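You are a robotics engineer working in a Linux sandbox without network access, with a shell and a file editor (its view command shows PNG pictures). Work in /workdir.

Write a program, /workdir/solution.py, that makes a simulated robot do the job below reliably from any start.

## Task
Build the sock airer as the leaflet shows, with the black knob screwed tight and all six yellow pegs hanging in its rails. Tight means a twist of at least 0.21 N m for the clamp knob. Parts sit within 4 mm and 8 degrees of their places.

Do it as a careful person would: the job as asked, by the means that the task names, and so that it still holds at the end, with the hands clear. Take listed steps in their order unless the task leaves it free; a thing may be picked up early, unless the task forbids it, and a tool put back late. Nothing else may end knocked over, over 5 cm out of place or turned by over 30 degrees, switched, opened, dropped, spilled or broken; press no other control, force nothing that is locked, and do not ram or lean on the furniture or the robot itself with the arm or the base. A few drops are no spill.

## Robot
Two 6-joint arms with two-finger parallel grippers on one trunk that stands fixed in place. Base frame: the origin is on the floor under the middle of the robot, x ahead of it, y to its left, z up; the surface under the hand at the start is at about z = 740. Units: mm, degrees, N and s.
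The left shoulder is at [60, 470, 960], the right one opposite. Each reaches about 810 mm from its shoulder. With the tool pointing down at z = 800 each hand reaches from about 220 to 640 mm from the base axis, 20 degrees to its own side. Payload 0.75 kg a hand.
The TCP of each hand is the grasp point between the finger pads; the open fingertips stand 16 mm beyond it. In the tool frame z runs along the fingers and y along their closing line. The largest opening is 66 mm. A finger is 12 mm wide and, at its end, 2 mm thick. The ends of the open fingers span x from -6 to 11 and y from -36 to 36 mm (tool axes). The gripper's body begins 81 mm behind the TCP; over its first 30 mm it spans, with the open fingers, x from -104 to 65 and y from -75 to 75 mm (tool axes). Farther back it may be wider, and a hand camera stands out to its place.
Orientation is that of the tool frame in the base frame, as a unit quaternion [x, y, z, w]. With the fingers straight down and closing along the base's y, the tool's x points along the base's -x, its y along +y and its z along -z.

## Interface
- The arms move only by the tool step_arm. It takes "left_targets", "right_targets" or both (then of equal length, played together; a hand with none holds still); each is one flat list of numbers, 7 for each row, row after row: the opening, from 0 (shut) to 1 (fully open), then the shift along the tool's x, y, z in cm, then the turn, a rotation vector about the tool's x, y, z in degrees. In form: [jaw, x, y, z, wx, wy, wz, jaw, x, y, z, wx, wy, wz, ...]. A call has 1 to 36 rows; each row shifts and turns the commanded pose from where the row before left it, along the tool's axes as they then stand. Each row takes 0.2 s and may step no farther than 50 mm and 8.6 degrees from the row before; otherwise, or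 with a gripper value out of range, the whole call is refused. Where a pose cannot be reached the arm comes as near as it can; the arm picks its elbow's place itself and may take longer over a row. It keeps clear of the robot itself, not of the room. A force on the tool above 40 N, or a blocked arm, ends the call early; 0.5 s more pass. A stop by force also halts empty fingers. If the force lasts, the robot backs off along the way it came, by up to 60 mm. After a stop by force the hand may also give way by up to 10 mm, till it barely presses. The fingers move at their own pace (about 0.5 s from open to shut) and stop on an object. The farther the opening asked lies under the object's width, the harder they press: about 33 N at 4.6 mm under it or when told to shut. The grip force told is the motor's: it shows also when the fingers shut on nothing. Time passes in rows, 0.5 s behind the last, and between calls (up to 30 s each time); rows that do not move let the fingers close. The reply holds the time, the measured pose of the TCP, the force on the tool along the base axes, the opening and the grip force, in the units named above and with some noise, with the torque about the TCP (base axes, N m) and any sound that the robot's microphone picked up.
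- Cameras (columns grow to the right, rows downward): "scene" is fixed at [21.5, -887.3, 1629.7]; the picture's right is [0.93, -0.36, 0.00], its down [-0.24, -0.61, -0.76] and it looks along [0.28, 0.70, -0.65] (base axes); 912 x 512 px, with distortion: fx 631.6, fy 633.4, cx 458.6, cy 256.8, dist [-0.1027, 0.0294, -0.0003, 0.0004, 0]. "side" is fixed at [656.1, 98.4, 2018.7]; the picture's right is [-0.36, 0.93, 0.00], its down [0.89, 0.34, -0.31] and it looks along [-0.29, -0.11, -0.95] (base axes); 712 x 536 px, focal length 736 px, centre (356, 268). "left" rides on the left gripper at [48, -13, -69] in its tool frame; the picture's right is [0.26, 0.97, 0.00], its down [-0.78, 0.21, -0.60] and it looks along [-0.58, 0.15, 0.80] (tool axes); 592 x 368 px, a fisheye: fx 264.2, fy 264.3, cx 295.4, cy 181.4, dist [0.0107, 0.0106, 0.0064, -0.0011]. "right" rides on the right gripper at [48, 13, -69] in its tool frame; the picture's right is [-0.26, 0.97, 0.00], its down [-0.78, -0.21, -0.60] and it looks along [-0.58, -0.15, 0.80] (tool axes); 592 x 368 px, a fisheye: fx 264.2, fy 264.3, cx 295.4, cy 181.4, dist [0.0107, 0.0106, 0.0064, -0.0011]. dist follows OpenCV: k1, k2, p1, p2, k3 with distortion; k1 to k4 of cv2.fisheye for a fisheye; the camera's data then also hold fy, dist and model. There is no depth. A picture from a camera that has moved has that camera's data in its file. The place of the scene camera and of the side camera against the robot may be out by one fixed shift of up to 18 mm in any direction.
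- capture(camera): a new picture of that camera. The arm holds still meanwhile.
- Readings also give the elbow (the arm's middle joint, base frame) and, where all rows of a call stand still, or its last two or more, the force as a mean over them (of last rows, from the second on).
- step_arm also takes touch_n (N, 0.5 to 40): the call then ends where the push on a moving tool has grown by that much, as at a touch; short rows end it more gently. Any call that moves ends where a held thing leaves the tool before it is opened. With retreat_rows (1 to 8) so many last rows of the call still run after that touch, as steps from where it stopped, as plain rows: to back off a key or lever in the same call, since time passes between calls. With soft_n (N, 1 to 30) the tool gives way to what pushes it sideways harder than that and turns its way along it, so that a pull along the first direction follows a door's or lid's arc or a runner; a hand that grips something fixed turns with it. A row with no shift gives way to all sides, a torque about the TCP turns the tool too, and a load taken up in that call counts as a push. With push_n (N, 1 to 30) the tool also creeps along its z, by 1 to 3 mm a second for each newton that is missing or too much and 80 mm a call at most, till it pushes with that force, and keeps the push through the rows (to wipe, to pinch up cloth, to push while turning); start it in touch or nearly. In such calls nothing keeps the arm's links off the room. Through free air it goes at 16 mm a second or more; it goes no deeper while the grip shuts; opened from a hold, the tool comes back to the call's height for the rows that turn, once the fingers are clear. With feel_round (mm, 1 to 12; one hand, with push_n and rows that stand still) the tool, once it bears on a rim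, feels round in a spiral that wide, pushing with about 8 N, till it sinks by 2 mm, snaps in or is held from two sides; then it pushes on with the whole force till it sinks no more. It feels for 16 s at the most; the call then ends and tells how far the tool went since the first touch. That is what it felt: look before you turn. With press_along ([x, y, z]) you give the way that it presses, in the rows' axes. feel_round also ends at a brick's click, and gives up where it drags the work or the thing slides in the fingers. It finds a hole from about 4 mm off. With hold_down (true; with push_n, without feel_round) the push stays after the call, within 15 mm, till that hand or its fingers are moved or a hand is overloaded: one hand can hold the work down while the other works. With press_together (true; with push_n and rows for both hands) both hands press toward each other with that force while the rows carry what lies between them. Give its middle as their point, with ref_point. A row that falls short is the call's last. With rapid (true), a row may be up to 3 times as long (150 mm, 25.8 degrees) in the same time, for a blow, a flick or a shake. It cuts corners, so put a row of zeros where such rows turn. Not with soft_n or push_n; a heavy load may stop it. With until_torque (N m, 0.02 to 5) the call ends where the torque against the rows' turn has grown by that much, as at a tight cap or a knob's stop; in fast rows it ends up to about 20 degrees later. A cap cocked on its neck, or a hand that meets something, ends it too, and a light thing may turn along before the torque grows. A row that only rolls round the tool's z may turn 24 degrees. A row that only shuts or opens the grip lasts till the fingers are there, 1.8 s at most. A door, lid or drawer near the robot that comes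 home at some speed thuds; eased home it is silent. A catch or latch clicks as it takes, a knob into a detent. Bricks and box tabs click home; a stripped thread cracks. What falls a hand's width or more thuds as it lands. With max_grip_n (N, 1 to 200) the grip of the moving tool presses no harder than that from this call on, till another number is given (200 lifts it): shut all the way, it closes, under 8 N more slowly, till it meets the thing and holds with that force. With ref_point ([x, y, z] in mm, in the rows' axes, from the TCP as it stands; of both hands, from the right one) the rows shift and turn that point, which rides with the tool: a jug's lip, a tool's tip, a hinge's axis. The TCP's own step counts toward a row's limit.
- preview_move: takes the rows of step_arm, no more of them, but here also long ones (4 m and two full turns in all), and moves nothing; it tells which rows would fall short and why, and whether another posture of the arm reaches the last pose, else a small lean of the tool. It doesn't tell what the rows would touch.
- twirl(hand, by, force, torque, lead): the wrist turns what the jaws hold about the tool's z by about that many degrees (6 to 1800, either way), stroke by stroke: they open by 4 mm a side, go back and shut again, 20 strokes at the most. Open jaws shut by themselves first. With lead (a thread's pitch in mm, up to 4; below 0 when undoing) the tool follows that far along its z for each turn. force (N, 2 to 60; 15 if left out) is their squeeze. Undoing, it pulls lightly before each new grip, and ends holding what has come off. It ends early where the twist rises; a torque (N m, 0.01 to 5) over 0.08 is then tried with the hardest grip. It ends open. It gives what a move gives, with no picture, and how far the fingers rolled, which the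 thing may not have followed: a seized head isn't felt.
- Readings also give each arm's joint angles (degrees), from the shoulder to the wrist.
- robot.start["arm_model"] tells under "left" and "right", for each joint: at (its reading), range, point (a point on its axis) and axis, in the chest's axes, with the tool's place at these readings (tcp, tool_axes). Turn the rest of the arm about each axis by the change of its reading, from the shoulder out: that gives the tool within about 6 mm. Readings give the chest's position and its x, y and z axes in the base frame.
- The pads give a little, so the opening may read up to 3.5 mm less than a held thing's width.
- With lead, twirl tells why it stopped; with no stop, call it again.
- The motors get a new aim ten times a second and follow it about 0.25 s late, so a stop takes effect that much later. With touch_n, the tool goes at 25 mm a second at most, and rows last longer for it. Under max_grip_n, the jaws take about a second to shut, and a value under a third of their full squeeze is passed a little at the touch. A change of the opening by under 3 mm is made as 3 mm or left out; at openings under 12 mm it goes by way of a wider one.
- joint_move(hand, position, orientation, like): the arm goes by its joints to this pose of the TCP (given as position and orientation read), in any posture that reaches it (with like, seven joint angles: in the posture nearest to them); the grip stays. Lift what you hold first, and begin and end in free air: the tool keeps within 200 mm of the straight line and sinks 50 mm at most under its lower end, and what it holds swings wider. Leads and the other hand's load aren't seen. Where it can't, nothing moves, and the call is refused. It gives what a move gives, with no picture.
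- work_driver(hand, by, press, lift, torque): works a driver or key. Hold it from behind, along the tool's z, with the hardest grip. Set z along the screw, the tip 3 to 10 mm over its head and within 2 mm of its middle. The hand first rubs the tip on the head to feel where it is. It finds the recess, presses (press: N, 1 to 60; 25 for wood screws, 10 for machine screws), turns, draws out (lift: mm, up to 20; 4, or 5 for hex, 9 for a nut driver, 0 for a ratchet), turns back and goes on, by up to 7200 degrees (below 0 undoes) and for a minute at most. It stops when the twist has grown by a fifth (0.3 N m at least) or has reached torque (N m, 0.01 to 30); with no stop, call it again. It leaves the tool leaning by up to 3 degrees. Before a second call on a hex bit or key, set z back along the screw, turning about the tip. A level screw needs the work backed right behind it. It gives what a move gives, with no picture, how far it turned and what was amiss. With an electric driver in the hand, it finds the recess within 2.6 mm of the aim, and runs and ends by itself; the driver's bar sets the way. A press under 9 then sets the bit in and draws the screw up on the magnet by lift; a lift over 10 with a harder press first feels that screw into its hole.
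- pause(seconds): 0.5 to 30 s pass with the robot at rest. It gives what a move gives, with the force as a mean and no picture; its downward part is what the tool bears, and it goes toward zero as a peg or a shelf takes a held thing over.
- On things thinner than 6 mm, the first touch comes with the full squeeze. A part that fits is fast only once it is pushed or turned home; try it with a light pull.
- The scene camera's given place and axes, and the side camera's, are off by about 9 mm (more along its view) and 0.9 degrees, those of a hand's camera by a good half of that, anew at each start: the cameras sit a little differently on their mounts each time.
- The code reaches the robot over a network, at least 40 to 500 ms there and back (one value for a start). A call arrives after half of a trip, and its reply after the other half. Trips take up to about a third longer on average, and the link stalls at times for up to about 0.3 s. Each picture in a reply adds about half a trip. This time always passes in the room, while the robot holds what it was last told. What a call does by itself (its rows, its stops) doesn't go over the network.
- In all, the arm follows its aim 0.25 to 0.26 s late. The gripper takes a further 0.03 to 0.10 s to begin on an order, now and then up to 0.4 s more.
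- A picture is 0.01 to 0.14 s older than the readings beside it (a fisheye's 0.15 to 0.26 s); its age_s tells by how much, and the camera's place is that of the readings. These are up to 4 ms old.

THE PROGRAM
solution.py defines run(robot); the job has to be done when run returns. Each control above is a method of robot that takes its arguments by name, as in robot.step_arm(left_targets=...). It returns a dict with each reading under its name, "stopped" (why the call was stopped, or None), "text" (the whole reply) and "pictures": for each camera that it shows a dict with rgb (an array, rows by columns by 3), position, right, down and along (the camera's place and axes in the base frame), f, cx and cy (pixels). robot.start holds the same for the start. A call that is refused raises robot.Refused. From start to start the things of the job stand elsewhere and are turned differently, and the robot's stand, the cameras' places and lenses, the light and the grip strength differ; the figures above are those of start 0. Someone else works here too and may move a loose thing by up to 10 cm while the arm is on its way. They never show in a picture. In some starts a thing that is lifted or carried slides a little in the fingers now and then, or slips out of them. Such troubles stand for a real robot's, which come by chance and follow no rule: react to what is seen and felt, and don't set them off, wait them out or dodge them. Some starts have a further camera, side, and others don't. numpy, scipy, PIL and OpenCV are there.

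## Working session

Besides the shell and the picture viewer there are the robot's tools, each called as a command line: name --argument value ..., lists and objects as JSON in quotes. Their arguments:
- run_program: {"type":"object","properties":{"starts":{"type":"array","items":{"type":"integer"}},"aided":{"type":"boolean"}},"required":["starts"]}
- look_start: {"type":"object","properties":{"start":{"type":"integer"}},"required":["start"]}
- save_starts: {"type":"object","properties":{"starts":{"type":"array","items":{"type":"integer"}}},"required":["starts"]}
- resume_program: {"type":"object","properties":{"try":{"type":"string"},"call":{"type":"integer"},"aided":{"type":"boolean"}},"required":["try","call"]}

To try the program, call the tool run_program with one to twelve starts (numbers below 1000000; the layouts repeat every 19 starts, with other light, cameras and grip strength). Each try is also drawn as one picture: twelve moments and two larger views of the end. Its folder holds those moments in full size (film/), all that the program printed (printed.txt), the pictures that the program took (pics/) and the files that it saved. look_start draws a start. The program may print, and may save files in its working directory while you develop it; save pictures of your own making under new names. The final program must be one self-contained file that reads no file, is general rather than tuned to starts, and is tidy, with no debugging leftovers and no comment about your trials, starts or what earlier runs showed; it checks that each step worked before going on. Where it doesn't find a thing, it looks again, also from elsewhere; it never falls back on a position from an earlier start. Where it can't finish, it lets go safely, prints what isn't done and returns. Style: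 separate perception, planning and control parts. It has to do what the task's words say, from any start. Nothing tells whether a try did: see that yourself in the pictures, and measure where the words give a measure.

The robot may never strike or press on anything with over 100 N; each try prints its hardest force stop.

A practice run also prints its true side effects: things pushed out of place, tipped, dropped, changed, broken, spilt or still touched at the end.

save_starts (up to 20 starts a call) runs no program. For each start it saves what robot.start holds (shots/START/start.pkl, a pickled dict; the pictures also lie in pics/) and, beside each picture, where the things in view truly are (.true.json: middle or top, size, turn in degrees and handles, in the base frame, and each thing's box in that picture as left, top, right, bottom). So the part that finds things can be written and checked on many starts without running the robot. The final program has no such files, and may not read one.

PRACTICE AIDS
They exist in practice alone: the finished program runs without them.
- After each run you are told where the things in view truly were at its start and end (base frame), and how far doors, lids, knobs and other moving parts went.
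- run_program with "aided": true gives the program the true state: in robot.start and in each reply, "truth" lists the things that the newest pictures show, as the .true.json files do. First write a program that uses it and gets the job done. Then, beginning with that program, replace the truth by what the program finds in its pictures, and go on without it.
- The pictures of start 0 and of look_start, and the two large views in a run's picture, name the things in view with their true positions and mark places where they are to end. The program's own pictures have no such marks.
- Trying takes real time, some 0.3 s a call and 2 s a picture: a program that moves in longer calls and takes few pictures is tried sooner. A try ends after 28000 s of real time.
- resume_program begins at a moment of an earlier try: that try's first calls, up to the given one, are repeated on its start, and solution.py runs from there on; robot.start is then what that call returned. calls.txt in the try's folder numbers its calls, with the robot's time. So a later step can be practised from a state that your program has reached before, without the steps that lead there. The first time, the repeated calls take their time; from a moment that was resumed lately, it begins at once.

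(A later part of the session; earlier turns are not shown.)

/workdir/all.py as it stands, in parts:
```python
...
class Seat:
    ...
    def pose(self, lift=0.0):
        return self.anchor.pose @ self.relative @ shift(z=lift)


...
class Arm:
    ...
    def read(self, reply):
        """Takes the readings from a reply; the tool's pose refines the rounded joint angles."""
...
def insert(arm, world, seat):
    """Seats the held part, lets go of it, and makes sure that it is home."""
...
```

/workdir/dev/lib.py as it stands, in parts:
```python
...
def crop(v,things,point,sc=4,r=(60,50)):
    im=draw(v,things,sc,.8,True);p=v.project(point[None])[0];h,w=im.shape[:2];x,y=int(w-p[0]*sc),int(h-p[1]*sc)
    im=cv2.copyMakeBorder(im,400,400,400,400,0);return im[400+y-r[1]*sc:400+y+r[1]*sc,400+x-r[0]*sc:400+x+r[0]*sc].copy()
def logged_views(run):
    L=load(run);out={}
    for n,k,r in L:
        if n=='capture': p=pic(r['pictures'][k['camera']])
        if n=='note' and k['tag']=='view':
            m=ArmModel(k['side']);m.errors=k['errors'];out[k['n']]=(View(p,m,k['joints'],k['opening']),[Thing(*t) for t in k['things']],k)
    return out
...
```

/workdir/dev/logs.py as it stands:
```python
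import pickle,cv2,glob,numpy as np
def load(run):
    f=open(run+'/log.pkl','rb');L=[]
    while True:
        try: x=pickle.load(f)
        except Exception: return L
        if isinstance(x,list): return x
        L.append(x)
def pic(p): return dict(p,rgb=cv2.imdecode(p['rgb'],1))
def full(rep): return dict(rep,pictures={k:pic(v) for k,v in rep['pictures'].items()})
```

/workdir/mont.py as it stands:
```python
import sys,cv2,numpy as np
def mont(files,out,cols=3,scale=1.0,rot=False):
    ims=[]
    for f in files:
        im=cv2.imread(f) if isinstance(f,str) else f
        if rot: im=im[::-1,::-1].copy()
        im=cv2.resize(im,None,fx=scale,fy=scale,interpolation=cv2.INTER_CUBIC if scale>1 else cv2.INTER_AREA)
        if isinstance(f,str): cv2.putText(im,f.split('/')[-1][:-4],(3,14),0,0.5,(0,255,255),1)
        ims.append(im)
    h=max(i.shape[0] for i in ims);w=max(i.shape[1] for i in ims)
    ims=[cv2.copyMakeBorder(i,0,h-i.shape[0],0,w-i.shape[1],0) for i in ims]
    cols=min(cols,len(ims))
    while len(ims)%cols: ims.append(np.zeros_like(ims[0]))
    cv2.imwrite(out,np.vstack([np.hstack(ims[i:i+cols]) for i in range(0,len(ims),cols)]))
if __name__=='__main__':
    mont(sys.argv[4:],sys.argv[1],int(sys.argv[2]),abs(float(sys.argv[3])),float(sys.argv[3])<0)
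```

run_program --starts '[0,1,3,5,8,10,14,9]'

```text
start 0: the program ran to its end; ended at 3035 s after 957 calls; force stops 0; side effects: none; picture: runs/032_start0/film.png
truly, at the start (base frame, mm): airer base middle [483.0, -6.0, 765.0], turned -94.0 degrees; airer post middle [531.0, -289.0, 847.0], turned -109.0 degrees; square hub middle [476.0, -168.0, 746.0], turned -4.0 degrees; white rail middle [432.0, 264.0, 749.0], turned 161.0 degrees; red rail middle [457.0, 134.0, 749.0], turned 12.0 degrees; sock peg middle [541.0, -114.0, 773.0], turned -82.0 degrees; sock peg middle [288.0, -167.0, 773.0], turned -146.0 degrees; sock peg middle [299.0, -294.0, 773.0], turned -83.0 degrees; sock peg middle [364.0, -334.0, 773.0], turned 34.0 degrees; sock peg middle [382.0, -64.0, 773.0], turned -85.0 degrees; sock peg middle [437.0, -349.0, 773.0], turned 142.0 degrees; round clamp disc middle [351.0, 58.0, 745.0], turned 87.0 degrees; clamp knob middle [311.0, -52.0, 751.0], turned -94.0 degrees; peg block middle [355.0, -195.0, 758.0], turned -90.0 degrees; roller cover middle [410.0, -415.0, 793.0], turned 90.0 degrees; post block middle [531.0, -289.0, 760.0], turned -109.0 degrees
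truly, at the end (base frame, mm): airer base middle [316.0, -54.0, 765.0], turned -120.0 degrees; airer post middle [448.0, -70.0, 841.0], turned 0.0 degrees; square hub middle [476.0, -168.0, 746.0], turned -4.0 degrees; white rail middle [432.0, 264.0, 749.0], turned 161.0 degrees; red rail middle [457.0, 134.0, 749.0], turned 12.0 degrees; sock peg middle [541.0, -114.0, 773.0], turned -82.0 degrees; sock peg middle [297.0, 91.0, 773.0], turned -3.0 degrees; sock peg middle [299.0, -294.0, 773.0], turned -83.0 degrees; sock peg middle [364.0, -334.0, 773.0], turned 34.0 degrees; sock peg middle [593.0, -397.0, 773.0], turned -163.0 degrees; sock peg middle [437.0, -349.0, 773.0], turned 142.0 degrees; round clamp disc middle [344.0, 198.0, 745.0], turned -83.0 degrees; clamp knob middle [449.0, -244.0, 751.0], turned -77.0 degrees; roller cover middle [410.0, -415.0, 793.0], turned 90.0 degrees; spool middle [380.0, -510.0, 781.0], turned 90.0 degrees; roller handle middle [490.0, -500.0, 831.0], turned -90.0 degrees
Trouble: the post does not go in
Trouble: the post is not to be seen
Trouble: the post is not to be seen
Trouble: the post is not to be seen
Trouble: the post is not to be seen
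Trouble: the post is not to be seen
Trouble: the post is not to be seen
Trouble: the post is not to be seen
Trouble: the post is not to be seen
Trouble: the post is not to be seen
Trouble: the post is not to be seen
Trouble: the post is not to be seen
Trouble: the post is not to be seen
Trouble: the post is not to be seen
Trouble: the post is not to be seen
Not done: post, hub, white rail, red rail, disc, knob, tightening, peg, peg, peg, peg, peg, peg
cpu 589 MB 316 calls 957 t 3035.0

start 1: the program ran to its end; ended at 1516 s after 646 calls; force stops 0; side effects: none; picture: runs/032_start1/film.png
truly, at the start (base frame, mm): airer base middle [451.0, 7.0, 765.0], turned 104.0 degrees; airer post middle [491.0, -252.0, 847.0], turned -93.0 degrees; square hub middle [535.0, -145.0, 746.0], turned -98.0 degrees; white rail middle [430.0, 192.0, 749.0], turned 6.0 degrees; red rail middle [440.0, 130.0, 749.0], turned 1.0 degrees; sock peg middle [533.0, -321.0, 773.0], turned -81.0 degrees; sock peg middle [476.0, -120.0, 773.0], turned -164.0 degrees; sock peg middle [488.0, -338.0, 773.0], turned 172.0 degrees; sock peg middle [334.0, -377.0, 773.0], turned 53.0 degrees; sock peg middle [364.0, -328.0, 773.0], turned 141.0 degrees; sock peg middle [663.0, -248.0, 773.0], turned -23.0 degrees; round clamp disc middle [309.0, 61.0, 745.0], turned 69.0 degrees; clamp knob middle [307.0, -81.0, 751.0], turned -63.0 degrees; roller cover middle [410.0, -415.0, 793.0], turned 90.0 degrees; peg block middle [355.0, -195.0, 758.0], turned -90.0 degrees; post block middle [491.0, -252.0, 760.0], turned -93.0 degrees
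truly, at the end (base frame, mm): airer base middle [337.0, -26.0, 765.0], turned 70.0 degrees; airer post middle [337.0, -26.0, 857.0], turned -19.0 degrees; square hub middle [337.0, -26.0, 912.0], turned -22.0 degrees; white rail middle [337.0, -26.0, 927.0], turned -22.0 degrees; red rail middle [337.0, -26.0, 927.0], turned -112.0 degrees; sock peg middle [369.0, 52.0, 919.0], turned -112.0 degrees; sock peg middle [306.0, -104.0, 919.0], turned 68.0 degrees; sock peg middle [233.0, 17.0, 919.0], turned 158.0 degrees; sock peg middle [280.0, -3.0, 919.0], turned -22.0 degrees; sock peg middle [394.0, -50.0, 919.0], turned 158.0 degrees; sock peg middle [440.0, -69.0, 919.0], turned -24.0 degrees; round clamp disc middle [337.0, -25.0, 941.0], turned 101.0 degrees; clamp knob middle [337.0, -26.0, 957.0], turned -136.0 degrees; roller cover middle [410.0, -415.0, 793.0], turned 90.0 degrees; spool middle [380.0, -510.0, 781.0], turned 90.0 degrees; roller handle middle [490.0, -500.0, 831.0], turned -90.0 degrees
Trouble: the peg is stuck above its seat
Trouble: the peg is not to be seen
The airer is built.
cpu 143 MB 331 calls 646 t 1515.6

start 3: the program ran to its end; ended at 1182 s after 512 calls; force stops 0; side effects: none; picture: runs/032_start3/film.png
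truly, at the start (base frame, mm): airer base middle [426.0, 10.0, 765.0], turned 92.0 degrees; airer post middle [533.0, -236.0, 847.0], turned -96.0 degrees; square hub middle [536.0, -127.0, 746.0], turned 165.0 degrees; white rail middle [397.0, 201.0, 749.0], turned 6.0 degrees; red rail middle [447.0, 131.0, 749.0], turned -6.0 degrees; sock peg middle [409.0, -98.0, 773.0], turned 165.0 degrees; sock peg middle [650.0, -305.0, 773.0], turned -59.0 degrees; sock peg middle [553.0, -56.0, 773.0], turned 38.0 degrees; sock peg middle [408.0, -331.0, 773.0], turned -72.0 degrees; sock peg middle [310.0, 45.0, 773.0], turned -124.0 degrees; sock peg middle [303.0, -55.0, 773.0], turned 163.0 degrees; round clamp disc middle [486.0, 309.0, 745.0], turned -96.0 degrees; clamp knob middle [451.0, -247.0, 751.0], turned 172.0 degrees; peg block middle [355.0, -195.0, 758.0], turned -90.0 degrees; roller cover middle [410.0, -415.0, 793.0], turned 90.0 degrees; post block middle [533.0, -236.0, 760.0], turned -96.0 degrees
truly, at the end (base frame, mm): airer base middle [325.0, -33.0, 765.0], turned 56.0 degrees; airer post middle [325.0, -33.0, 857.0], turned -34.0 degrees; square hub middle [325.0, -33.0, 912.0], turned -126.0 degrees; white rail middle [325.0, -33.0, 927.0], turned 143.0 degrees; red rail middle [325.0, -33.0, 927.0], turned -126.0 degrees; sock peg middle [275.0, 4.0, 919.0], turned -37.0 degrees; sock peg middle [414.0, -100.0, 919.0], turned -37.0 degrees; sock peg middle [374.0, -70.0, 919.0], turned -37.0 degrees; sock peg middle [275.0, -102.0, 919.0], turned -126.0 degrees; sock peg middle [374.0, 36.0, 919.0], turned -126.0 degrees; sock peg middle [235.0, 34.0, 919.0], turned 143.0 degrees; round clamp disc middle [325.0, -33.0, 941.0],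 turned -51.0 degrees; clamp knob middle [325.0, -33.0, 957.0], turned -113.0 degrees; roller cover middle [410.0, -415.0, 793.0], turned 90.0 degrees; spool middle [380.0, -510.0, 781.0], turned 90.0 degrees; roller handle middle [490.0, -500.0, 831.0], turned -90.0 degrees
The airer is built.
cpu 89 MB 296 calls 512 t 1182.1

start 5: the program ran to its end; ended at 1374 s after 612 calls; force stops 0; side effects: none; picture: runs/032_start5/film.png
truly, at the start (base frame, mm): airer base middle [484.0, 68.0, 765.0], turned -86.0 degrees; airer post middle [496.0, -212.0, 847.0], turned -79.0 degrees; square hub middle [510.0, -87.0, 746.0], turned -51.0 degrees; white rail middle [402.0, 287.0, 749.0], turned 158.0 degrees; red rail middle [459.0, 186.0, 749.0], turned 1.0 degrees; sock peg middle [380.0, -307.0, 773.0], turned 68.0 degrees; sock peg middle [289.0, 66.0, 773.0], turned -58.0 degrees; sock peg middle [301.0, 7.0, 773.0], turned -23.0 degrees; sock peg middle [675.0, -187.0, 773.0], turned 0.0 degrees; sock peg middle [438.0, -120.0, 773.0], turned -117.0 degrees; sock peg middle [410.0, -41.0, 773.0], turned -25.0 degrees; round clamp disc middle [359.0, 106.0, 745.0], turned 98.0 degrees; clamp knob middle [355.0, 24.0, 751.0], turned 84.0 degrees; peg block middle [355.0, -145.0, 758.0], turned -90.0 degrees; post block middle [496.0, -212.0, 760.0], turned -79.0 degrees; roller cover middle [410.0, -365.0, 793.0], turned 90.0 degrees
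truly, at the end (base frame, mm): airer base middle [324.0, 44.0, 765.0], turned -123.0 degrees; airer post middle [324.0, 44.0, 857.0], turned -125.0 degrees; square hub middle [324.0, 44.0, 912.0], turned 51.0 degrees; white rail middle [324.0, 44.0, 927.0], turned -130.0 degrees; red rail middle [324.0, 44.0, 927.0], turned 141.0 degrees; sock peg middle [284.0, -4.0, 919.0], turned -130.0 degrees; sock peg middle [395.0, 130.0, 919.0], turned 50.0 degrees; sock peg middle [363.0, 92.0, 919.0], turned -131.0 degrees; sock peg middle [391.0, -9.0, 919.0], turned 142.0 degrees; sock peg middle [252.0, -42.0, 919.0], turned -130.0 degrees; sock peg middle [257.0, 96.0, 919.0], turned 141.0 degrees; round clamp disc middle [324.0, 44.0, 941.0], turned 13.0 degrees; clamp knob middle [324.0, 44.0, 957.0], turned 73.0 degrees; spool middle [380.0, -460.0, 781.0], turned 90.0 degrees; roller cover middle [410.0, -365.0, 793.0], turned 90.0 degrees; roller handle middle [490.0, -450.0, 831.0], turned -90.0 degrees
truly, parts that move: light switch rocker turns from -7 (shut) to 7 (open) degrees: 7 at the start, 7 to 7 on the way, 7 at the end
Trouble: the red rail is stuck above its seat
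The airer is built.
cpu 109 MB 297 calls 612 t 1373.9

start 8: the program ran to its end; ended at 1271 s after 556 calls; force stops 0; side effects: none; picture: runs/032_start8/film.png
truly, at the start (base frame, mm): airer base middle [511.0, 30.0, 765.0], turned -85.0 degrees; airer post middle [567.0, -252.0, 847.0], turned -84.0 degrees; square hub middle [560.0, -107.0, 746.0], turned 46.0 degrees; white rail middle [451.0, 277.0, 749.0], turned -11.0 degrees; red rail middle [515.0, 181.0, 749.0], turned -171.0 degrees; sock peg middle [400.0, -316.0, 773.0], turned -161.0 degrees; sock peg middle [382.0, 200.0, 773.0], turned -38.0 degrees; sock peg middle [476.0, -167.0, 773.0], turned 136.0 degrees; sock peg middle [351.0, -74.0, 773.0], turned -16.0 degrees; sock peg middle [456.0, -264.0, 773.0], turned -26.0 degrees; sock peg middle [493.0, -76.0, 773.0], turned 102.0 degrees; round clamp disc middle [353.0, 108.0, 745.0], turned 83.0 degrees; clamp knob middle [359.0, 27.0, 751.0], turned -122.0 degrees; peg block middle [383.0, -157.0, 758.0], turned -98.0 degrees; roller cover middle [460.0, -365.0, 793.0], turned 90.0 degrees; post block middle [567.0, -252.0, 760.0], turned -84.0 degrees
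truly, at the end (base frame, mm): airer base middle [373.0, 43.0, 765.0], turned -121.0 degrees; airer post middle [373.0, 42.0, 857.0], turned -31.0 degrees; square hub middle [373.0, 42.0, 912.0], turned 56.0 degrees; white rail middle [373.0, 42.0, 927.0], turned 56.0 degrees; red rail middle [373.0, 42.0, 927.0], turned -34.0 degrees; sock peg middle [409.0, 94.0, 919.0], turned 56.0 degrees; sock peg middle [437.0, 135.0, 919.0], turned -124.0 degrees; sock peg middle [338.0, -9.0, 919.0], turned -124.0 degrees; sock peg middle [303.0, 91.0, 919.0], turned -34.0 degrees; sock peg middle [444.0, -6.0, 919.0], turned 146.0 degrees; sock peg middle [310.0, -50.0, 919.0], turned 56.0 degrees; round clamp disc middle [373.0, 42.0, 941.0], turned -30.0 degrees; clamp knob middle [373.0, 42.0, 957.0], turned -95.0 degrees; spool middle [430.0, -460.0, 781.0], turned 90.0 degrees; roller cover middle [460.0, -365.0, 793.0], turned 90.0 degrees; end cap middle [380.0, -550.0, 748.0], turned 90.0 degrees
The airer is built.
cpu 108 MB 297 calls 556 t 1270.5

start 10: the program ran to its end; ended at 526 s after 246 calls; force stops 0; side effects: none; picture: runs/032_start10/film.png
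truly, at the start (base frame, mm): airer base middle [508.0, -53.0, 765.0], turned -171.0 degrees; airer post middle [555.0, -277.0, 847.0], turned -88.0 degrees; square hub middle [542.0, -373.0, 746.0], turned -123.0 degrees; white rail middle [534.0, 197.0, 749.0], turned 166.0 degrees; red rail middle [474.0, 96.0, 749.0], turned -3.0 degrees; sock peg middle [506.0, -184.0, 773.0], turned 21.0 degrees; sock peg middle [482.0, -184.0, 748.0], turned 149.0 degrees; sock peg middle [360.0, -386.0, 773.0], turned 10.0 degrees; sock peg middle [409.0, -363.0, 773.0], turned 26.0 degrees; sock peg middle [616.0, -199.0, 773.0], turned 110.0 degrees; sock peg middle [623.0, -335.0, 773.0], turned 51.0 degrees; round clamp disc middle [353.0, -19.0, 745.0], turned -178.0 degrees; clamp knob middle [375.0, -113.0, 751.0], turned 148.0 degrees; peg block middle [405.0, -245.0, 758.0], turned -90.0 degrees; roller cover middle [460.0, -465.0, 793.0], turned 90.0 degrees; post block middle [555.0, -277.0, 760.0], turned -88.0 degrees
truly, at the end (base frame, mm): airer base middle [374.0, -79.0, 765.0], turned 165.0 degrees; airer post middle [374.0, -79.0, 857.0], turned -15.0 degrees; square hub middle [374.0, -80.0, 912.0], turned 166.0 degrees; white rail middle [534.0, -196.0, 749.0], turned -27.0 degrees; red rail middle [474.0, 96.0, 749.0], turned -3.0 degrees; sock peg middle [480.0, -250.0, 748.0], turned -6.0 degrees; sock peg middle [488.0, -204.0, 748.0], turned 55.0 degrees; sock peg middle [360.0, -386.0, 773.0], turned 10.0 degrees; sock peg middle [409.0, -363.0, 773.0], turned 26.0 degrees; sock peg middle [468.0, -365.0, 773.0], turned -114.0 degrees; sock peg middle [623.0, -335.0, 773.0], turned 51.0 degrees; round clamp disc middle [347.0, -496.0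, 745.0], turned -82.0 degrees; clamp knob middle [615.0, -434.0, 751.0], turned 21.0 degrees; roller cover middle [460.0, -465.0, 793.0], turned 90.0 degrees; spool middle [430.0, -560.0, 781.0], turned 90.0 degrees; roller handle middle [540.0, -550.0, 831.0], turned -90.0 degrees
Trouble: the white rail does not go in
Trouble: there is no room to put the white rail down
Trouble: there is no room to put the white rail down
Trouble: there is no room to put the white rail down
Trouble: there is no room to put the white rail down
Trouble: there is no room to put the white rail down
Trouble: there is no room to put the white rail down
Trouble: there is no room to put the white rail down
Trouble: there is no room to put the white rail down
Trouble: there is no room to put the white rail down
Trouble: there is no room to put the white rail down
Trouble: there is no room to put the white rail down
Trouble: there is no room to put the white rail down
Trouble: there is no room to put the white rail down
Trouble: there is no room to put the white rail down
Trouble: there is no room to put the white rail down
Not done: white rail, red rail, disc, knob, tightening, peg, peg, peg, peg, peg, peg
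cpu 71 MB 286 calls 246 t 526.1

start 14: the program ran to its end; ended at 1425 s after 610 calls; force stops 0; side effects: none; picture: runs/032_start14/film.png
truly, at the start (base frame, mm): airer base middle [453.0, 125.0, 765.0], turned -91.0 degrees; airer post middle [470.0, -135.0, 847.0], turned -87.0 degrees; square hub middle [517.0, -26.0, 746.0], turned -111.0 degrees; white rail middle [434.0, 312.0, 749.0], turned 172.0 degrees; red rail middle [460.0, 425.0, 749.0], turned -34.0 degrees; sock peg middle [469.0, -208.0, 773.0], turned -51.0 degrees; sock peg middle [609.0, -95.0, 773.0], turned 14.0 degrees; sock peg middle [288.0, 94.0, 773.0], turned 100.0 degrees; sock peg middle [556.0, 80.0, 773.0], turned -47.0 degrees; sock peg middle [289.0, -40.0, 773.0], turned -14.0 degrees; sock peg middle [441.0, 9.0, 773.0], turned -21.0 degrees; round clamp disc middle [326.0, 213.0, 745.0], turned 80.0 degrees; clamp knob middle [494.0, 237.0, 751.0], turned -105.0 degrees; peg block middle [355.0, -45.0, 758.0], turned -90.0 degrees; post block middle [470.0, -135.0, 760.0], turned -87.0 degrees; roller cover middle [410.0, -265.0, 793.0], turned 90.0 degrees
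truly, at the end (base frame, mm): airer base middle [405.0, 162.0, 765.0], turned -122.0 degrees; airer post middle [405.0, 162.0, 857.0], turned 148.0 degrees; square hub middle [405.0, 162.0, 912.0], turned -124.0 degrees; white rail middle [405.0, 162.0, 927.0], turned -124.0 degrees; red rail middle [404.0, 162.0, 927.0], turned -34.0 degrees; sock peg middle [370.0, 110.0, 919.0], turned -124.0 degrees; sock peg middle [342.0, 69.0, 919.0], turned 56.0 degrees; sock peg middle [474.0, 114.0, 919.0], turned -35.0 degrees; sock peg middle [439.0, 213.0, 919.0], turned 55.0 degrees; sock peg middle [335.0, 210.0, 919.0], turned -34.0 degrees; sock peg middle [467.0, 254.0, 919.0], turned 55.0 degrees; round clamp disc middle [404.0, 162.0, 941.0], turned 85.0 degrees; clamp knob middle [405.0, 162.0, 957.0], turned 28.0 degrees; end cap middle [330.0, -450.0, 748.0], turned 90.0 degrees; spool middle [380.0, -360.0, 781.0], turned 90.0 degrees; clothes brush middle [335.0, -660.0, 795.0], turned -10.0 degrees
truly, parts that move: light switch rocker turns from -7 (shut) to 7 (open) degrees: 7 at the start, 7 to 7 on the way, 7 at the end
Trouble: the knob is stuck above its seat
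The airer is built.
cpu 126 MB 301 calls 610 t 1424.6

start 9: the program ran to its end; ended at 2575 s after 985 calls; force stops 0; side effects: none; picture: runs/032_start9/film.png
truly, at the start (base frame, mm): airer base middle [433.0, 49.0, 765.0], turned -99.0 degrees; airer post middle [475.0, -222.0, 847.0], turned -83.0 degrees; square hub middle [484.0, -81.0, 746.0], turned -74.0 degrees; white rail middle [359.0, 294.0, 749.0], turned -35.0 degrees; red rail middle [363.0, 159.0, 749.0], turned 1.0 degrees; sock peg middle [355.0, -286.0, 773.0], turned -166.0 degrees; sock peg middle [570.0, -288.0, 773.0], turned 167.0 degrees; sock peg middle [317.0, 116.0, 773.0], turned 173.0 degrees; sock peg middle [397.0, -186.0, 773.0], turned 36.0 degrees; sock peg middle [370.0, -247.0, 773.0], turned 12.0 degrees; sock peg middle [417.0, -141.0, 773.0], turned 169.0 degrees; round clamp disc middle [304.0, -26.0, 745.0], turned -175.0 degrees; clamp knob middle [393.0, -85.0, 751.0], turned 119.0 degrees; peg block middle [305.0, -145.0, 758.0], turned -90.0 degrees; post block middle [475.0, -223.0, 760.0], turned -83.0 degrees; roller cover middle [360.0, -365.0, 793.0], turned 90.0 degrees
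truly, at the end (base frame, mm): airer base middle [273.0, 13.0, 765.0], turned -119.0 degrees; airer post middle [272.0, 12.0, 857.0], turned -120.0 degrees; square hub middle [272.0, 12.0, 912.0], turned -33.0 degrees; white rail middle [272.0, 13.0, 927.0], turned 147.0 degrees; red rail middle [272.0, 13.0, 927.0], turned 57.0 degrees; sock peg middle [221.0, 46.0, 919.0], turned -33.0 degrees; sock peg middle [325.0, -21.0, 919.0], turned 146.0 degrees; sock peg middle [319.0, 83.0, 919.0], turned -123.0 degrees; sock peg middle [226.0, -58.0, 919.0], turned 57.0 degrees; sock peg middle [179.0, 73.0, 919.0], turned 146.0 degrees; sock peg middle [366.0, -48.0, 919.0], turned 147.0 degrees; round clamp disc middle [272.0, 12.0, 941.0], turned -28.0 degrees; clamp knob middle [272.0, 13.0, 957.0], turned 29.0 degrees; spool middle [330.0, -460.0, 781.0], turned 90.0 degrees; roller handle middle [440.0, -450.0, 831.0], turned -90.0 degrees; roller cover middle [360.0, -365.0, 793.0], turned 90.0 degrees
truly, parts that move: light switch rocker turns from -7 (shut) to 7 (open) degrees: 7 at the start, 7 to 7 on the way, 7 at the end
Trouble: the peg is stuck above its seat
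The airer is built.
cpu 164 MB 301 calls 985 t 2575.2
```

```bash
cd /workdir
cat dev/tr.py | head -20; grep -h -E "RESULT|SEATED|KNOB|TROUBLE|RETHINK" runs/032_start{0,10}/trace.txt | cut -c1-110 | uniq -f3 | head -50
```

```text
import sys,re,glob
# tr.py run from to [regex] [width]
run=sys.argv[1];a=int(sys.argv[2]) if len(sys.argv)>2 else 0;b=int(sys.argv[3]) if len(sys.argv)>3 else 10**9
pat=sys.argv[4] if len(sys.argv)>4 and sys.argv[4] else None;w=int(sys.argv[5]) if len(sys.argv)>5 else 150
n=0;cap=int(sys.argv[6]) if len(sys.argv)>6 else 60
for f in sorted(glob.glob(f'/workdir/runs/{run}/trace.txt')):
    if '*' in run: print('==',f.split('/')[-2])
    for l in open(f):
        m=re.match(r'\s*(\d+)\s+(\S+)\s+\d+ (.*)',l)
        if not m or not a<=int(m[1])<=b: continue
        t=re.sub(r'np\.float64\((.*?)\)',r'\1',m[3]);t=re.sub(r'\s+',' ',t).replace('[ ','[').strip()
        if (re.search(pat,t) if pat else not re.match('checkpoint|candidates|over place|down',t)): 
            if 'stops so far' in t and 'stopped' not in t and 'heard' not in t: continue
            n+=1
            if n<=cap: print(m[1],t[:w])
if n>cap: print('...',n-cap,'more')
 143  384.0   56 RESULT post 1 0 False right [59. 24. 82. -2. 64.  5.] 
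 165  422.6   57 RESULT post 1 1 False right [60. 20. 88. -4. 56.  7.] 
 178  447.2   57 RESULT post 1 2 False right [61. 18. 93. -6. 51. 10.] 
 196  480.3   57 RESULT post 1 3 False right [60. 16. 97. -4. 45.  7.] 
 215  510.8   58 RESULT post 1 4 False right [ 67.  10. 110. -24.  33.  27.] 
 233  539.6   58 RESULT post 1 5 False right [ 53.  10. 108.  13.  34.  -8.] 
 254  576.2   59 RESULT post 1 6 False right [55. 25. 81.  5. 60. -1.] 
 256  577.9   59 TROUBLE the post does not go in ['add_part', 'seat', 'insert'] 
 310  736.4   98 TROUBLE the post is not to be seen [] 
 115  297.7   51 RESULT post 1 0 True right [ 50.  27.  80.   3.  66. -25.] 
 120  304.8   52 SEATED post -0.31 0.60  [v015]
 153  362.3   55 RESULT hub 2 0 True right [ 50.  27.  72.   3.  76. -25.] 
 158  370.9   55 SEATED hub 0.47 0.86  [v026]
 178  422.1   58 RETHINK the white rail lies differently 
 194  452.5   61 RESULT white rail 3 0 False right [ 66.  23.  78. -24.  77.  87.] 
 200  459.7   62 RESULT white rail 3 1 False right [ 65.  24.  76. -20.  78.  85.] 
 206  466.9   64 RESULT white rail 3 2 False right [ 64.  25.  73. -18.  80.  84.] 
 214  476.6   65 RESULT white rail 3 3 False right [ 62.  25.  73. -14.  81.  82.] 
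 224  490.3   66 RESULT white rail 3 4 False right [60. 26. 72. -9. 81. 79.] 
 230  497.6   68 RESULT white rail 3 5 False right [58. 26. 71. -4. 82. 76.] 
 241  512.3   69 RESULT white rail 3 6 False right [55. 28. 70.  3. 83. 72.] 
 243  514.4   70 TROUBLE the white rail does not go in ['add_part', 'seat', 'insert'] 
 243  514.4   70 TROUBLE there is no room to put the white rail down ['empty_hand'] 
```

```bash
cd /workdir; for s in 1 3 5 8 14 9; do echo -n "$s: "; grep -E "RESULT" runs/032_start$s/trace.txt | sed -E 's/.*RESULT (white |red )?([a-z]+) ([0-9]+) ([0-9]) (True|False) (.).*/\2\3\6\5/; s/True/+/; s/False/-/' | tr '\n' ' '; grep -h KNOB runs/032_start$s/trace.txt | cut -c17-60; done
```

```text
1: post1r+ hub2r+ rail3l+ rail4l+ disc5l+ knob6r+ peg12r+ peg9r+ peg10r+ peg11r- peg11r+ peg8r- peg8r+ peg7r+ peg12r+  KNOB 0.35 0.29 0.56 
3: post1r+ hub2r+ rail3l+ rail4l+ disc5l+ knob6r- knob6r+ peg12r+ peg10l+ peg11r+ peg8r+ peg9r+ peg7r+  KNOB 0.37 0.04 0.56 
5: post1r+ hub2r+ rail3l+ rail4l+ disc5l+ knob6l+ peg12l+ peg7r+ peg10l- peg10l- peg10l+ peg9l- peg9l+ peg8r+ peg11l+  KNOB 0.34 0.69 0.55 
8: post1r+ hub2r+ rail3l+ rail4l+ disc5l+ knob6l+ peg12l+ peg7r+ peg8r+ peg10l+ peg9l+ peg11l+  KNOB 0.37 0.48 0.56 
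14: post1l+ hub2l+ rail3l+ rail4l+ disc5l+ knob6l- knob6l+ peg9l+ peg8l+ peg12l+ peg10l+ peg7r+ peg11l+  KNOB 0.38 0.63 0.59 
9: post1r+ hub2r+ rail3l+ rail4l+ disc5l+ knob6r+ peg12r+ peg11l- peg11l+ peg9r+ peg10r+ peg8r+ peg7r+ peg10l+ peg10l+ peg10l+ peg9l- peg9l+ peg8l+ peg10l+  KNOB 0.27 0.28 0.60 
```

```bash
cd /workdir; python dev/tr.py 032_start0 118 180 "" 130 75
```

```text
120 look at post 0.61 [-1.45 -0.64 -0.05 -0.01 0.07 -0.47] [v015]
123 gripped post 17.10 18 [0.08 0.24 -1.08 -0.1 -0.28 -0.23]
125 look past [0 0 0] 2.21
126 load post 0.63 [-0.73 -0.32 0.5 -0.53 0.7 -0.41]
126 watch 56.52 0.71 [-0.64 0.33 -0.79] [148.25] [v016]
128 load post 0.62 [-0.01 0.01 0.26 -0.16 0.32 -0.77]
128 hole 0.50 [0.8 2.86 6.97 7.12 -6.87 0.97] [v017]
128 hover [-1.2 0.86 0.01 0.18 0.19 0.95]
130 load post 0.62 [0.08 0.06 -0.13 -0.08 0.03 -0.49]
130 hole 0.41 [1.53 2.87 7.33 7.14 -6.95 0.81] [v018]
130 hover [-0.43 0.91 0.28 0.19 0.1 0.79]
131 tap 0.00 [-1.75 -5.71 0.55] -1.32 [0. 0.81 -0.01 -0.01 0.09 -0. ]
132 tap 0.00 [-1.51 -2.62 -1.78] 4.16 [0.01 1.03 0.03 -0.01 -0.59 -0.11]
133 tap 0.00 [-1.52 -2.34 -1.83] 1.88 [0.01 1.14 -0.15 0. -0.49 -0.19]
134 tap 1.25 [-1.29 -0.22 -2.2 ] 3.30 [-0.15 1.22 -0.2 0.22 -0.8 -0.19]
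135 tap 2.50 [-1.13 0.8 -2.35] 2.30 [-0.23 1.42 -0.51 0.32 -0.71 -0.1 ]
136 tap 2.50 [-0.81 1.82 -2.63] 5.04 [-0.18 1.43 -0.49 0.21 -0.91 0.01]
137 tap 3.75 [-0.28 2.56 -2.65] 4.15 [-0.24 1.44 -0.51 0.21 -1.02 0.09]
138 tap 5.00 [0.1 4.5 -3.16] 4.96 [-0.46 1.42 -0.36 0.5 -1.47 -0.09]
139 tap 6.25 [0.59 6.03 -3.65] 4.67 [-0.45 1.42 -0.3 0.42 -1.81 0. ]
140 tap 7.50 [0.87 7.14 -3.75] 4.07 [-0.46 1.43 -0.3 0.41 -2. 0.1 ]
141 tap 8.75 [1.89 9.2 -4.25] 5.88 [-0.61 1.46 -0.26 0.49 -2.4 0.02]
143 upright [-0.52 -4.92 -2.24 -1.16 -0.16 -0.21] 2.13
143 RESULT post 1 0 False right [59. 24. 82. -2. 64. 5.]
145 load post 0.67 [-1.02 -0.23 1.23 -0.83 4.85 -0.56]
145 watch 51.96 0.75 [-0.48 0.45 -0.24] [147.85] [v019]
147 load post 0.60 [-0.27 -0.15 0.18 0.17 0.02 -0.15]
147 hole 0.54 [1.75 3.92 6.22 6.96 -6.66 0.05] [v020]
147 hover [-1.34 0.83 -0.73 -0.04 0.34 0.03]
149 load post 0.63 [0.02 -0.04 0.1 -0.13 0.07 -0.07]
149 hole 0.48 [1.99 1.32 7.62 7.08 -7.19 0.18] [v021]
149 hover [-0.92 -1.58 0.93 0.09 -0.17 0.19]
150 hover [1.24 -0.47 -0.93 -0.17 -0.01 -0.3 ]
151 hover [-0.64 0.77 -0.05 0.16 0.08 0.11]
152 tap 0.00 [-2.22 -7.08 0.34] -1.18 [-0.03 0.76 0.03 -0.01 0.13 0.01]
153 tap 0.00 [-2.34 -4.43 -0.66] 3.03 [-0.06 0.88 0.04 0.07 -0.37 0. ]
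154 tap 1.25 [-1.45 -1.42 -0.8 ] 2.99 [-0.22 1.1 -0.28 0.19 -0.59 0. ]
155 tap 1.25 [-1.71 -0.37 -0.99] 3.74 [-0.24 1.12 -0.26 0.28 -0.78 0. ]
156 tap 2.50 [-1.56 -0.53 -0.97] 4.30 [-0.32 1.11 -0.25 0.39 -0.76 -0.1 ]
157 tap 3.75 [-1.61 0.87 -2.04] 2.33 [-0.32 1.23 -0.23 0.37 -1.07 0.4 ]
158 tap 5.00 [-1.47 1.19 -2.57] 5.37 [-0.33 1.2 -0.08 0.39 -1.29 0.2 ]
159 tap 6.25 [-1.24 2.31 -2.67] 2.41 [-0.41 1.09 0.14 0.49 -1.67 0.1 ]
160 tap 7.50 [-0.98 2.86 -2.8 ] 2.54 [-0.43 1.11 0.13 0.48 -1.77 0.21]
161 tap 8.75 [-0.13 3.34 -3. ] 1.94 [-0.54 1.19 0.04 0.48 -1.77 0.4 ]
162 tap 10.00 [1.38 5.58 -3.59] 3.42 [-0.82 1.28 0.03 0.68 -2.17 0.3 ]
163 tap 11.25 [2.18 7.15 -3.74] 3.64 [-0.9 1.29 0.05 0.7 -2.46 0.21]
165 upright [-1.63 -5.03 -2.17 -1.26 -0.05 -0.12] 2.44
165 RESULT post 1 1 False right [60. 20. 88. -4. 56. 7.]
167 load post 0.63 [-0.28 -0.05 -0.21 -0.99 3.77 0.41]
167 watch 43.00 0.81 [-0.35 0.45 0.44] [147.61] [v022]
169 load post 0.66 [-0.1 -0.01 -0.04 -0. 0.05 -0.18]
169 hole 0.24 [-0.8 2.18 7.29 6.94 6.79 0. ] [v023]
169 hover [1.16 0.22 0.41 -0.06 -0.21 0.01]
170 tap 0.00 [-1.06 -4.54 0.73] -0.18 [0. 0.75 0.04 -0. -0.02 -0. ]
171 tap 0.00 [-0.63 -4.48 -1.12] 1.60 [-0.01 1. -0.01 0.08 -0.11 -0.02]
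172 tap 0.00 [-0.26 -2.34 -1.85] 3.50 [-0.01 1.09 -0.02 0.09 -0.51 -0.02]
173 tap 1.25 [0.07 -0.98 -1.75] 2.98 [-0.07 1.09 -0.04 0.21 -0.73 -0.2 ]
174 tap 2.50 [1.14 1.23 -3.59] 3.26 [0.19 1.39 -0.12 -0.11 -1.11 0.18]
175 tap 2.50 [1.34 1.77 -3.88] 3.67 [0.2 1.44 -0.14 -0.11 -1.2 0.19]
176 tap 3.75 [2.24 3.9 -4.34] 4.37 [0.25 1.49 -0.12 -0.08 -1.62 0.08]
178 upright [2.05 -4. -3.13 -0.97 -0.2 0.15] 1.51
178 RESULT post 1 2 False right [61. 18. 93. -6. 51. 10.]
180 load post 0.60 [-0.45 0.1 -0.08 1.41 2.84 0. ]
180 watch 36.00 0.83 [-0.07 0.47 0.41] [147.54] [v024]
```

```bash
cd /workdir; python dev/tr.py 032_start10 178 208 "" 140 45
```

```text
178 look at white rail 0.40 [-9.81 -9.73 0. 0. 0.04 -0.52] [v030]
178 RETHINK the white rail lies differently
178 relay for peg 7 [488.82 -191.39] inf None None
178 direct white rail 3 [336.75 135.8 ] 6.62 right
181 look at white rail 0.51 [-0.75 -0.28 0.53 -0.03 0. 0.07] [v031]
185 gripped white rail 24.10 25 [1.22 -0.27 -0.93 0.14 -0.19 0.31]
187 look past [-22 -45 0] 2.67
188 load white rail 0.49 [-4.48 -0.11 2.48 -0.07 -0.25 0.55]
188 watch 157.48 0.69 [-0.49 0.49 -0.63] [164.21 164.24 164.33] [v032]
190 load white rail 0.50 [-6.47 0.14 2.1 -0.12 0.87 0.11]
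190 watch 28.00 0.78 [-0.27 1.18 -0.12] [163.66 163.69 163.65] [v033]
190 hover [-5.33 0.63 -1.62 0.01 -1.32 0.38]
192 load white rail 0.53 [-0.07 0.03 0.09 -0.32 0.02 0.11]
192 watch 27.00 0.74 [-0.2 0.89 -0.11] [162.97 163. 162.79] [v034]
192 hover [0.11 0.19 -0.29 -0.08 -0.09 0.41]
194 load white rail 0.52 [-0.33 0.03 0.19 -0.19 -3.54 -0.06]
194 watch 25.00 0.73 [0.25 0.84 0.15] [162.54 162.56 162.24] [v035]
194 sunk [-1.83 -1.06 0.7 -0.95 4.43 0.98] [0.5 3.7 8.7]
194 RESULT white rail 3 0 False right [66. 23. 78. -24. 77. 87.]
196 load white rail 0.47 [0. -0.03 0.3 -0.2 -0.5 0.18]
196 watch 25.00 0.71 [-0.17 -0.02 -0.05] [162.95 162.97 162.75] [v036]
198 load white rail 0.47 [0.26 0.07 -0.37 0.11 0.12 -0.21]
198 watch 30.00 0.78 [-0.43 0.42 -0.16] [162.78 162.81 162.55] [v037]
198 hover [0.26 -0.01 0.35 -0.07 0.26 0.52]
200 load white rail 0.50 [0.24 -0. -0.57 -0.05 -1.7 0.13]
200 watch 26.00 0.74 [-0.2 0.04 -0.03] [162.13 162.16 161.73] [v038]
200 sunk [-1.69 -0.27 0.89 -1.01 2.94 0.99] [0.5 2.2 8.9]
200 RESULT white rail 3 1 False right [65. 24. 76. -20. 78. 85.]
202 load white rail 0.47 [0.26 0.07 -0.52 -0.01 -0.23 -0.06]
202 watch 27.00 0.73 [-0.28 0.19 -0.13] [162.19 162.22 161.81] [v039]
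204 load white rail 0.50 [0.28 0.05 -0.51 0.15 0.17 0.03]
204 watch 29.00 0.75 [-0.91 0.87 -0.37] [162.02 162.04 161.59] [v040]
204 hover [-0.21 -0.81 -0.5 0.24 -0.26 0.36]
206 load white rail 0.51 [-0.51 -0.05 -0.06 -0.07 -4.6 -0.2 ]
206 watch 27.00 0.68 [-0.19 0.22 -0.04] [162.02 162.04 161.59] [v041]
206 sunk [-2.76 -4.36 1.99 0.36 4.92 0.5 ] [1.3 3.5 8.6]
206 RESULT white rail 3 2 False right [64. 25. 73. -18. 80. 84.]
208 load white rail 0.49 [0.64 0.14 -0.64 -0.14 0.7 0.25]
208 watch 25.00 0.73 [-0.22 -0.04 -0.02] [162.02 162.04 161.59] [v042]
```

```bash
cd /workdir; python - <<'EOF'
import cv2,sys
sys.path.insert(0,'.')
from mont import mont
mont(['runs/032_start0/v018.jpg','runs/032_start0/v024.jpg','runs/032_start10/v030.jpg','runs/032_start10/v031.jpg','runs/032_start10/v032.jpg','runs/032_start10/v035.jpg'],'view/a.png',2,.66)
EOF
```

```text
(no output)
```

View /workdir/view/a.png

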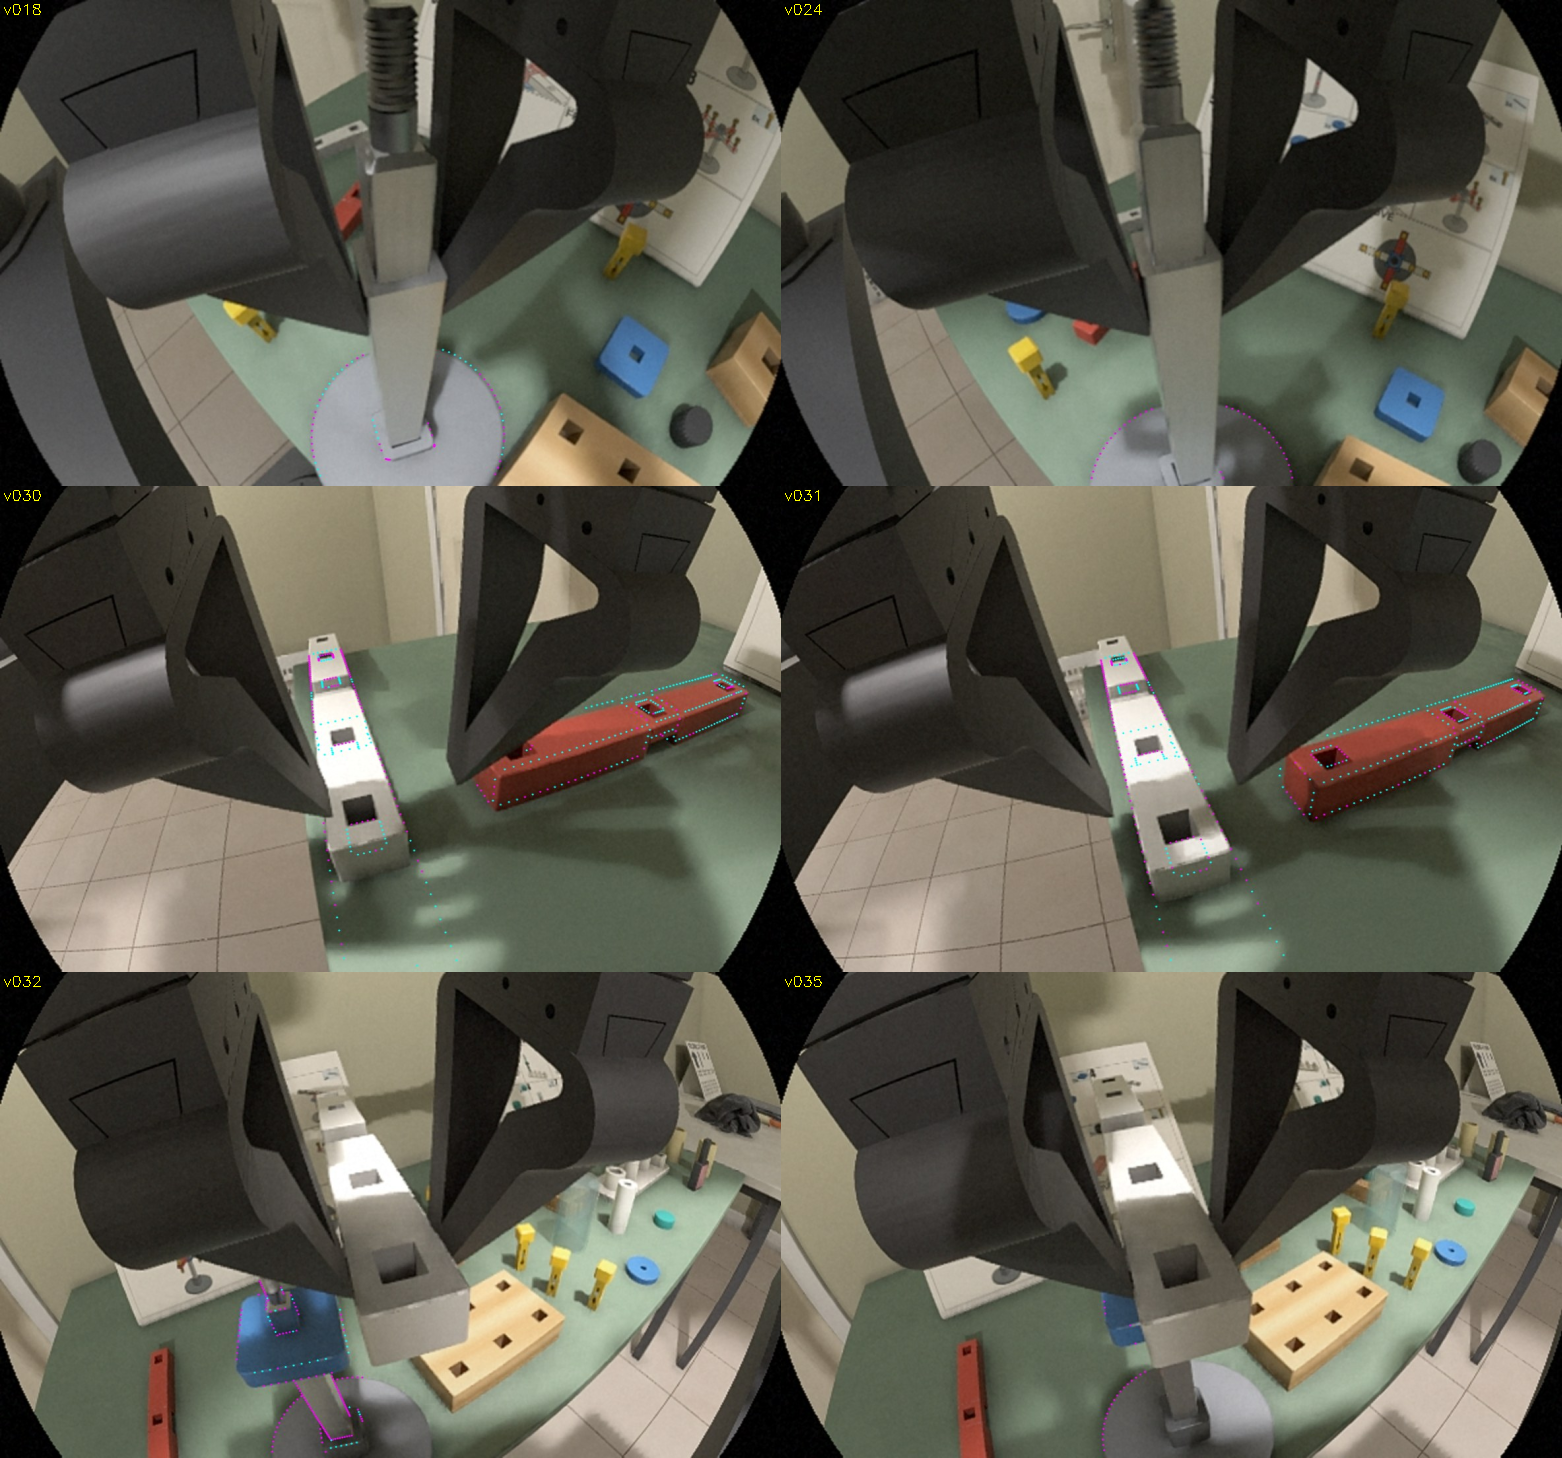

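```bash
cd /workdir; python dev/tr.py 032_start10 160 178 "" 150 14; python dev/tr.py 032_start0 0 119 "stock|site|slid|look at base" 600 8; cat > dev/t31.py <<'EOF'
exec(open('/workdir/dev/lib.py').read())
V=logged_views(sys.argv[1]);ims=[]
for n in map(int,sys.argv[2:]):
    v,th,k=V[n];v.camera=k['camera'];v.tool=k['tool'];p=th[-1].pose[:3,3]
    ims+= [crop(v,[],p,7,(34,27)),crop(v,th,p,7,(34,27))]
mont(ims[::2]+ims[1::2],'view/a.png',len(ims)//2,.8)
EOF
python dev/t31.py runs/032_start0 16 17 18 21
```

```text
162 look at white rail 0.90 [0.48 -1.89 0.22 -0.01 0.07 -0.07] [v027]
165 gripped white rail 23.90 25 [-2.59 -0.95 -0.77 0.27 -0.65 -0.23]
168 load white rail 0.80 [0.23 0.09 -1.52 0.17 0.59 0.17]
174 look at white rail 0.79 [0.36 -1.26 -0.44 -0. -0.02 0.07] [v029]
174 relay for peg 7 [488.82 -191.39] inf None None
174 direct white rail 3 [346. 125.54] 6.41 right
178 look at white rail 0.40 [-9.81 -9.73 0. 0. 0.04 -0.52] [v030]
178 RETHINK the white rail lies differently
178 relay for peg 7 [488.82 -191.39] inf None None
178 direct white rail 3 [336.75 135.8 ] 6.62 right
37 stock [] [] [('base', [486.0, -8.0, 766.0], -3, 1.0), ('hub', [479.0, -170.0, 746.0], 86, 1.0), ('disc', [354.0, 57.0, 745.0], 0, 1.0), ('red rail', [461.0, 132.0, 749.0], -168, 1.0), ('white rail', [436.0, 263.0, 749.0], 160, 1.0), ('post', [533.0, -292.0, 847.0], 70, 1.0), ('peg', [544.0, -117.0, 772.0], 96, 1.0), ('peg', [365.0, -336.0, 772.0], -144, 1.0), ('peg', [300.0, -296.0, 772.0], 98, 1.0), ('peg', [438.0, -351.0, 772.0], 143, 1.0), ('peg', [384.0, -66.0, 772.0], -84, 1.0), ('peg', [290.0, -169.0, 772.0], -145, 1.0), ('knob', [313.0, -53.0, 751.0], 10, 1.0)]
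37 site [486.29 -8.49] [324. -48.] 150.00
85 slide 4.70 right
89 look at base 0.58 [0.45 0.83 1.42 0.02 -0.01 0.02] [v010]
96 slid None [-0.36 -7.73 2.87 -1.71 0.22 0.04] [8.7 10.5 -14.9]
100 look at base 0.58 [0.38 1.41 0.78 0.02 0.03 -2.01] [v011]
```

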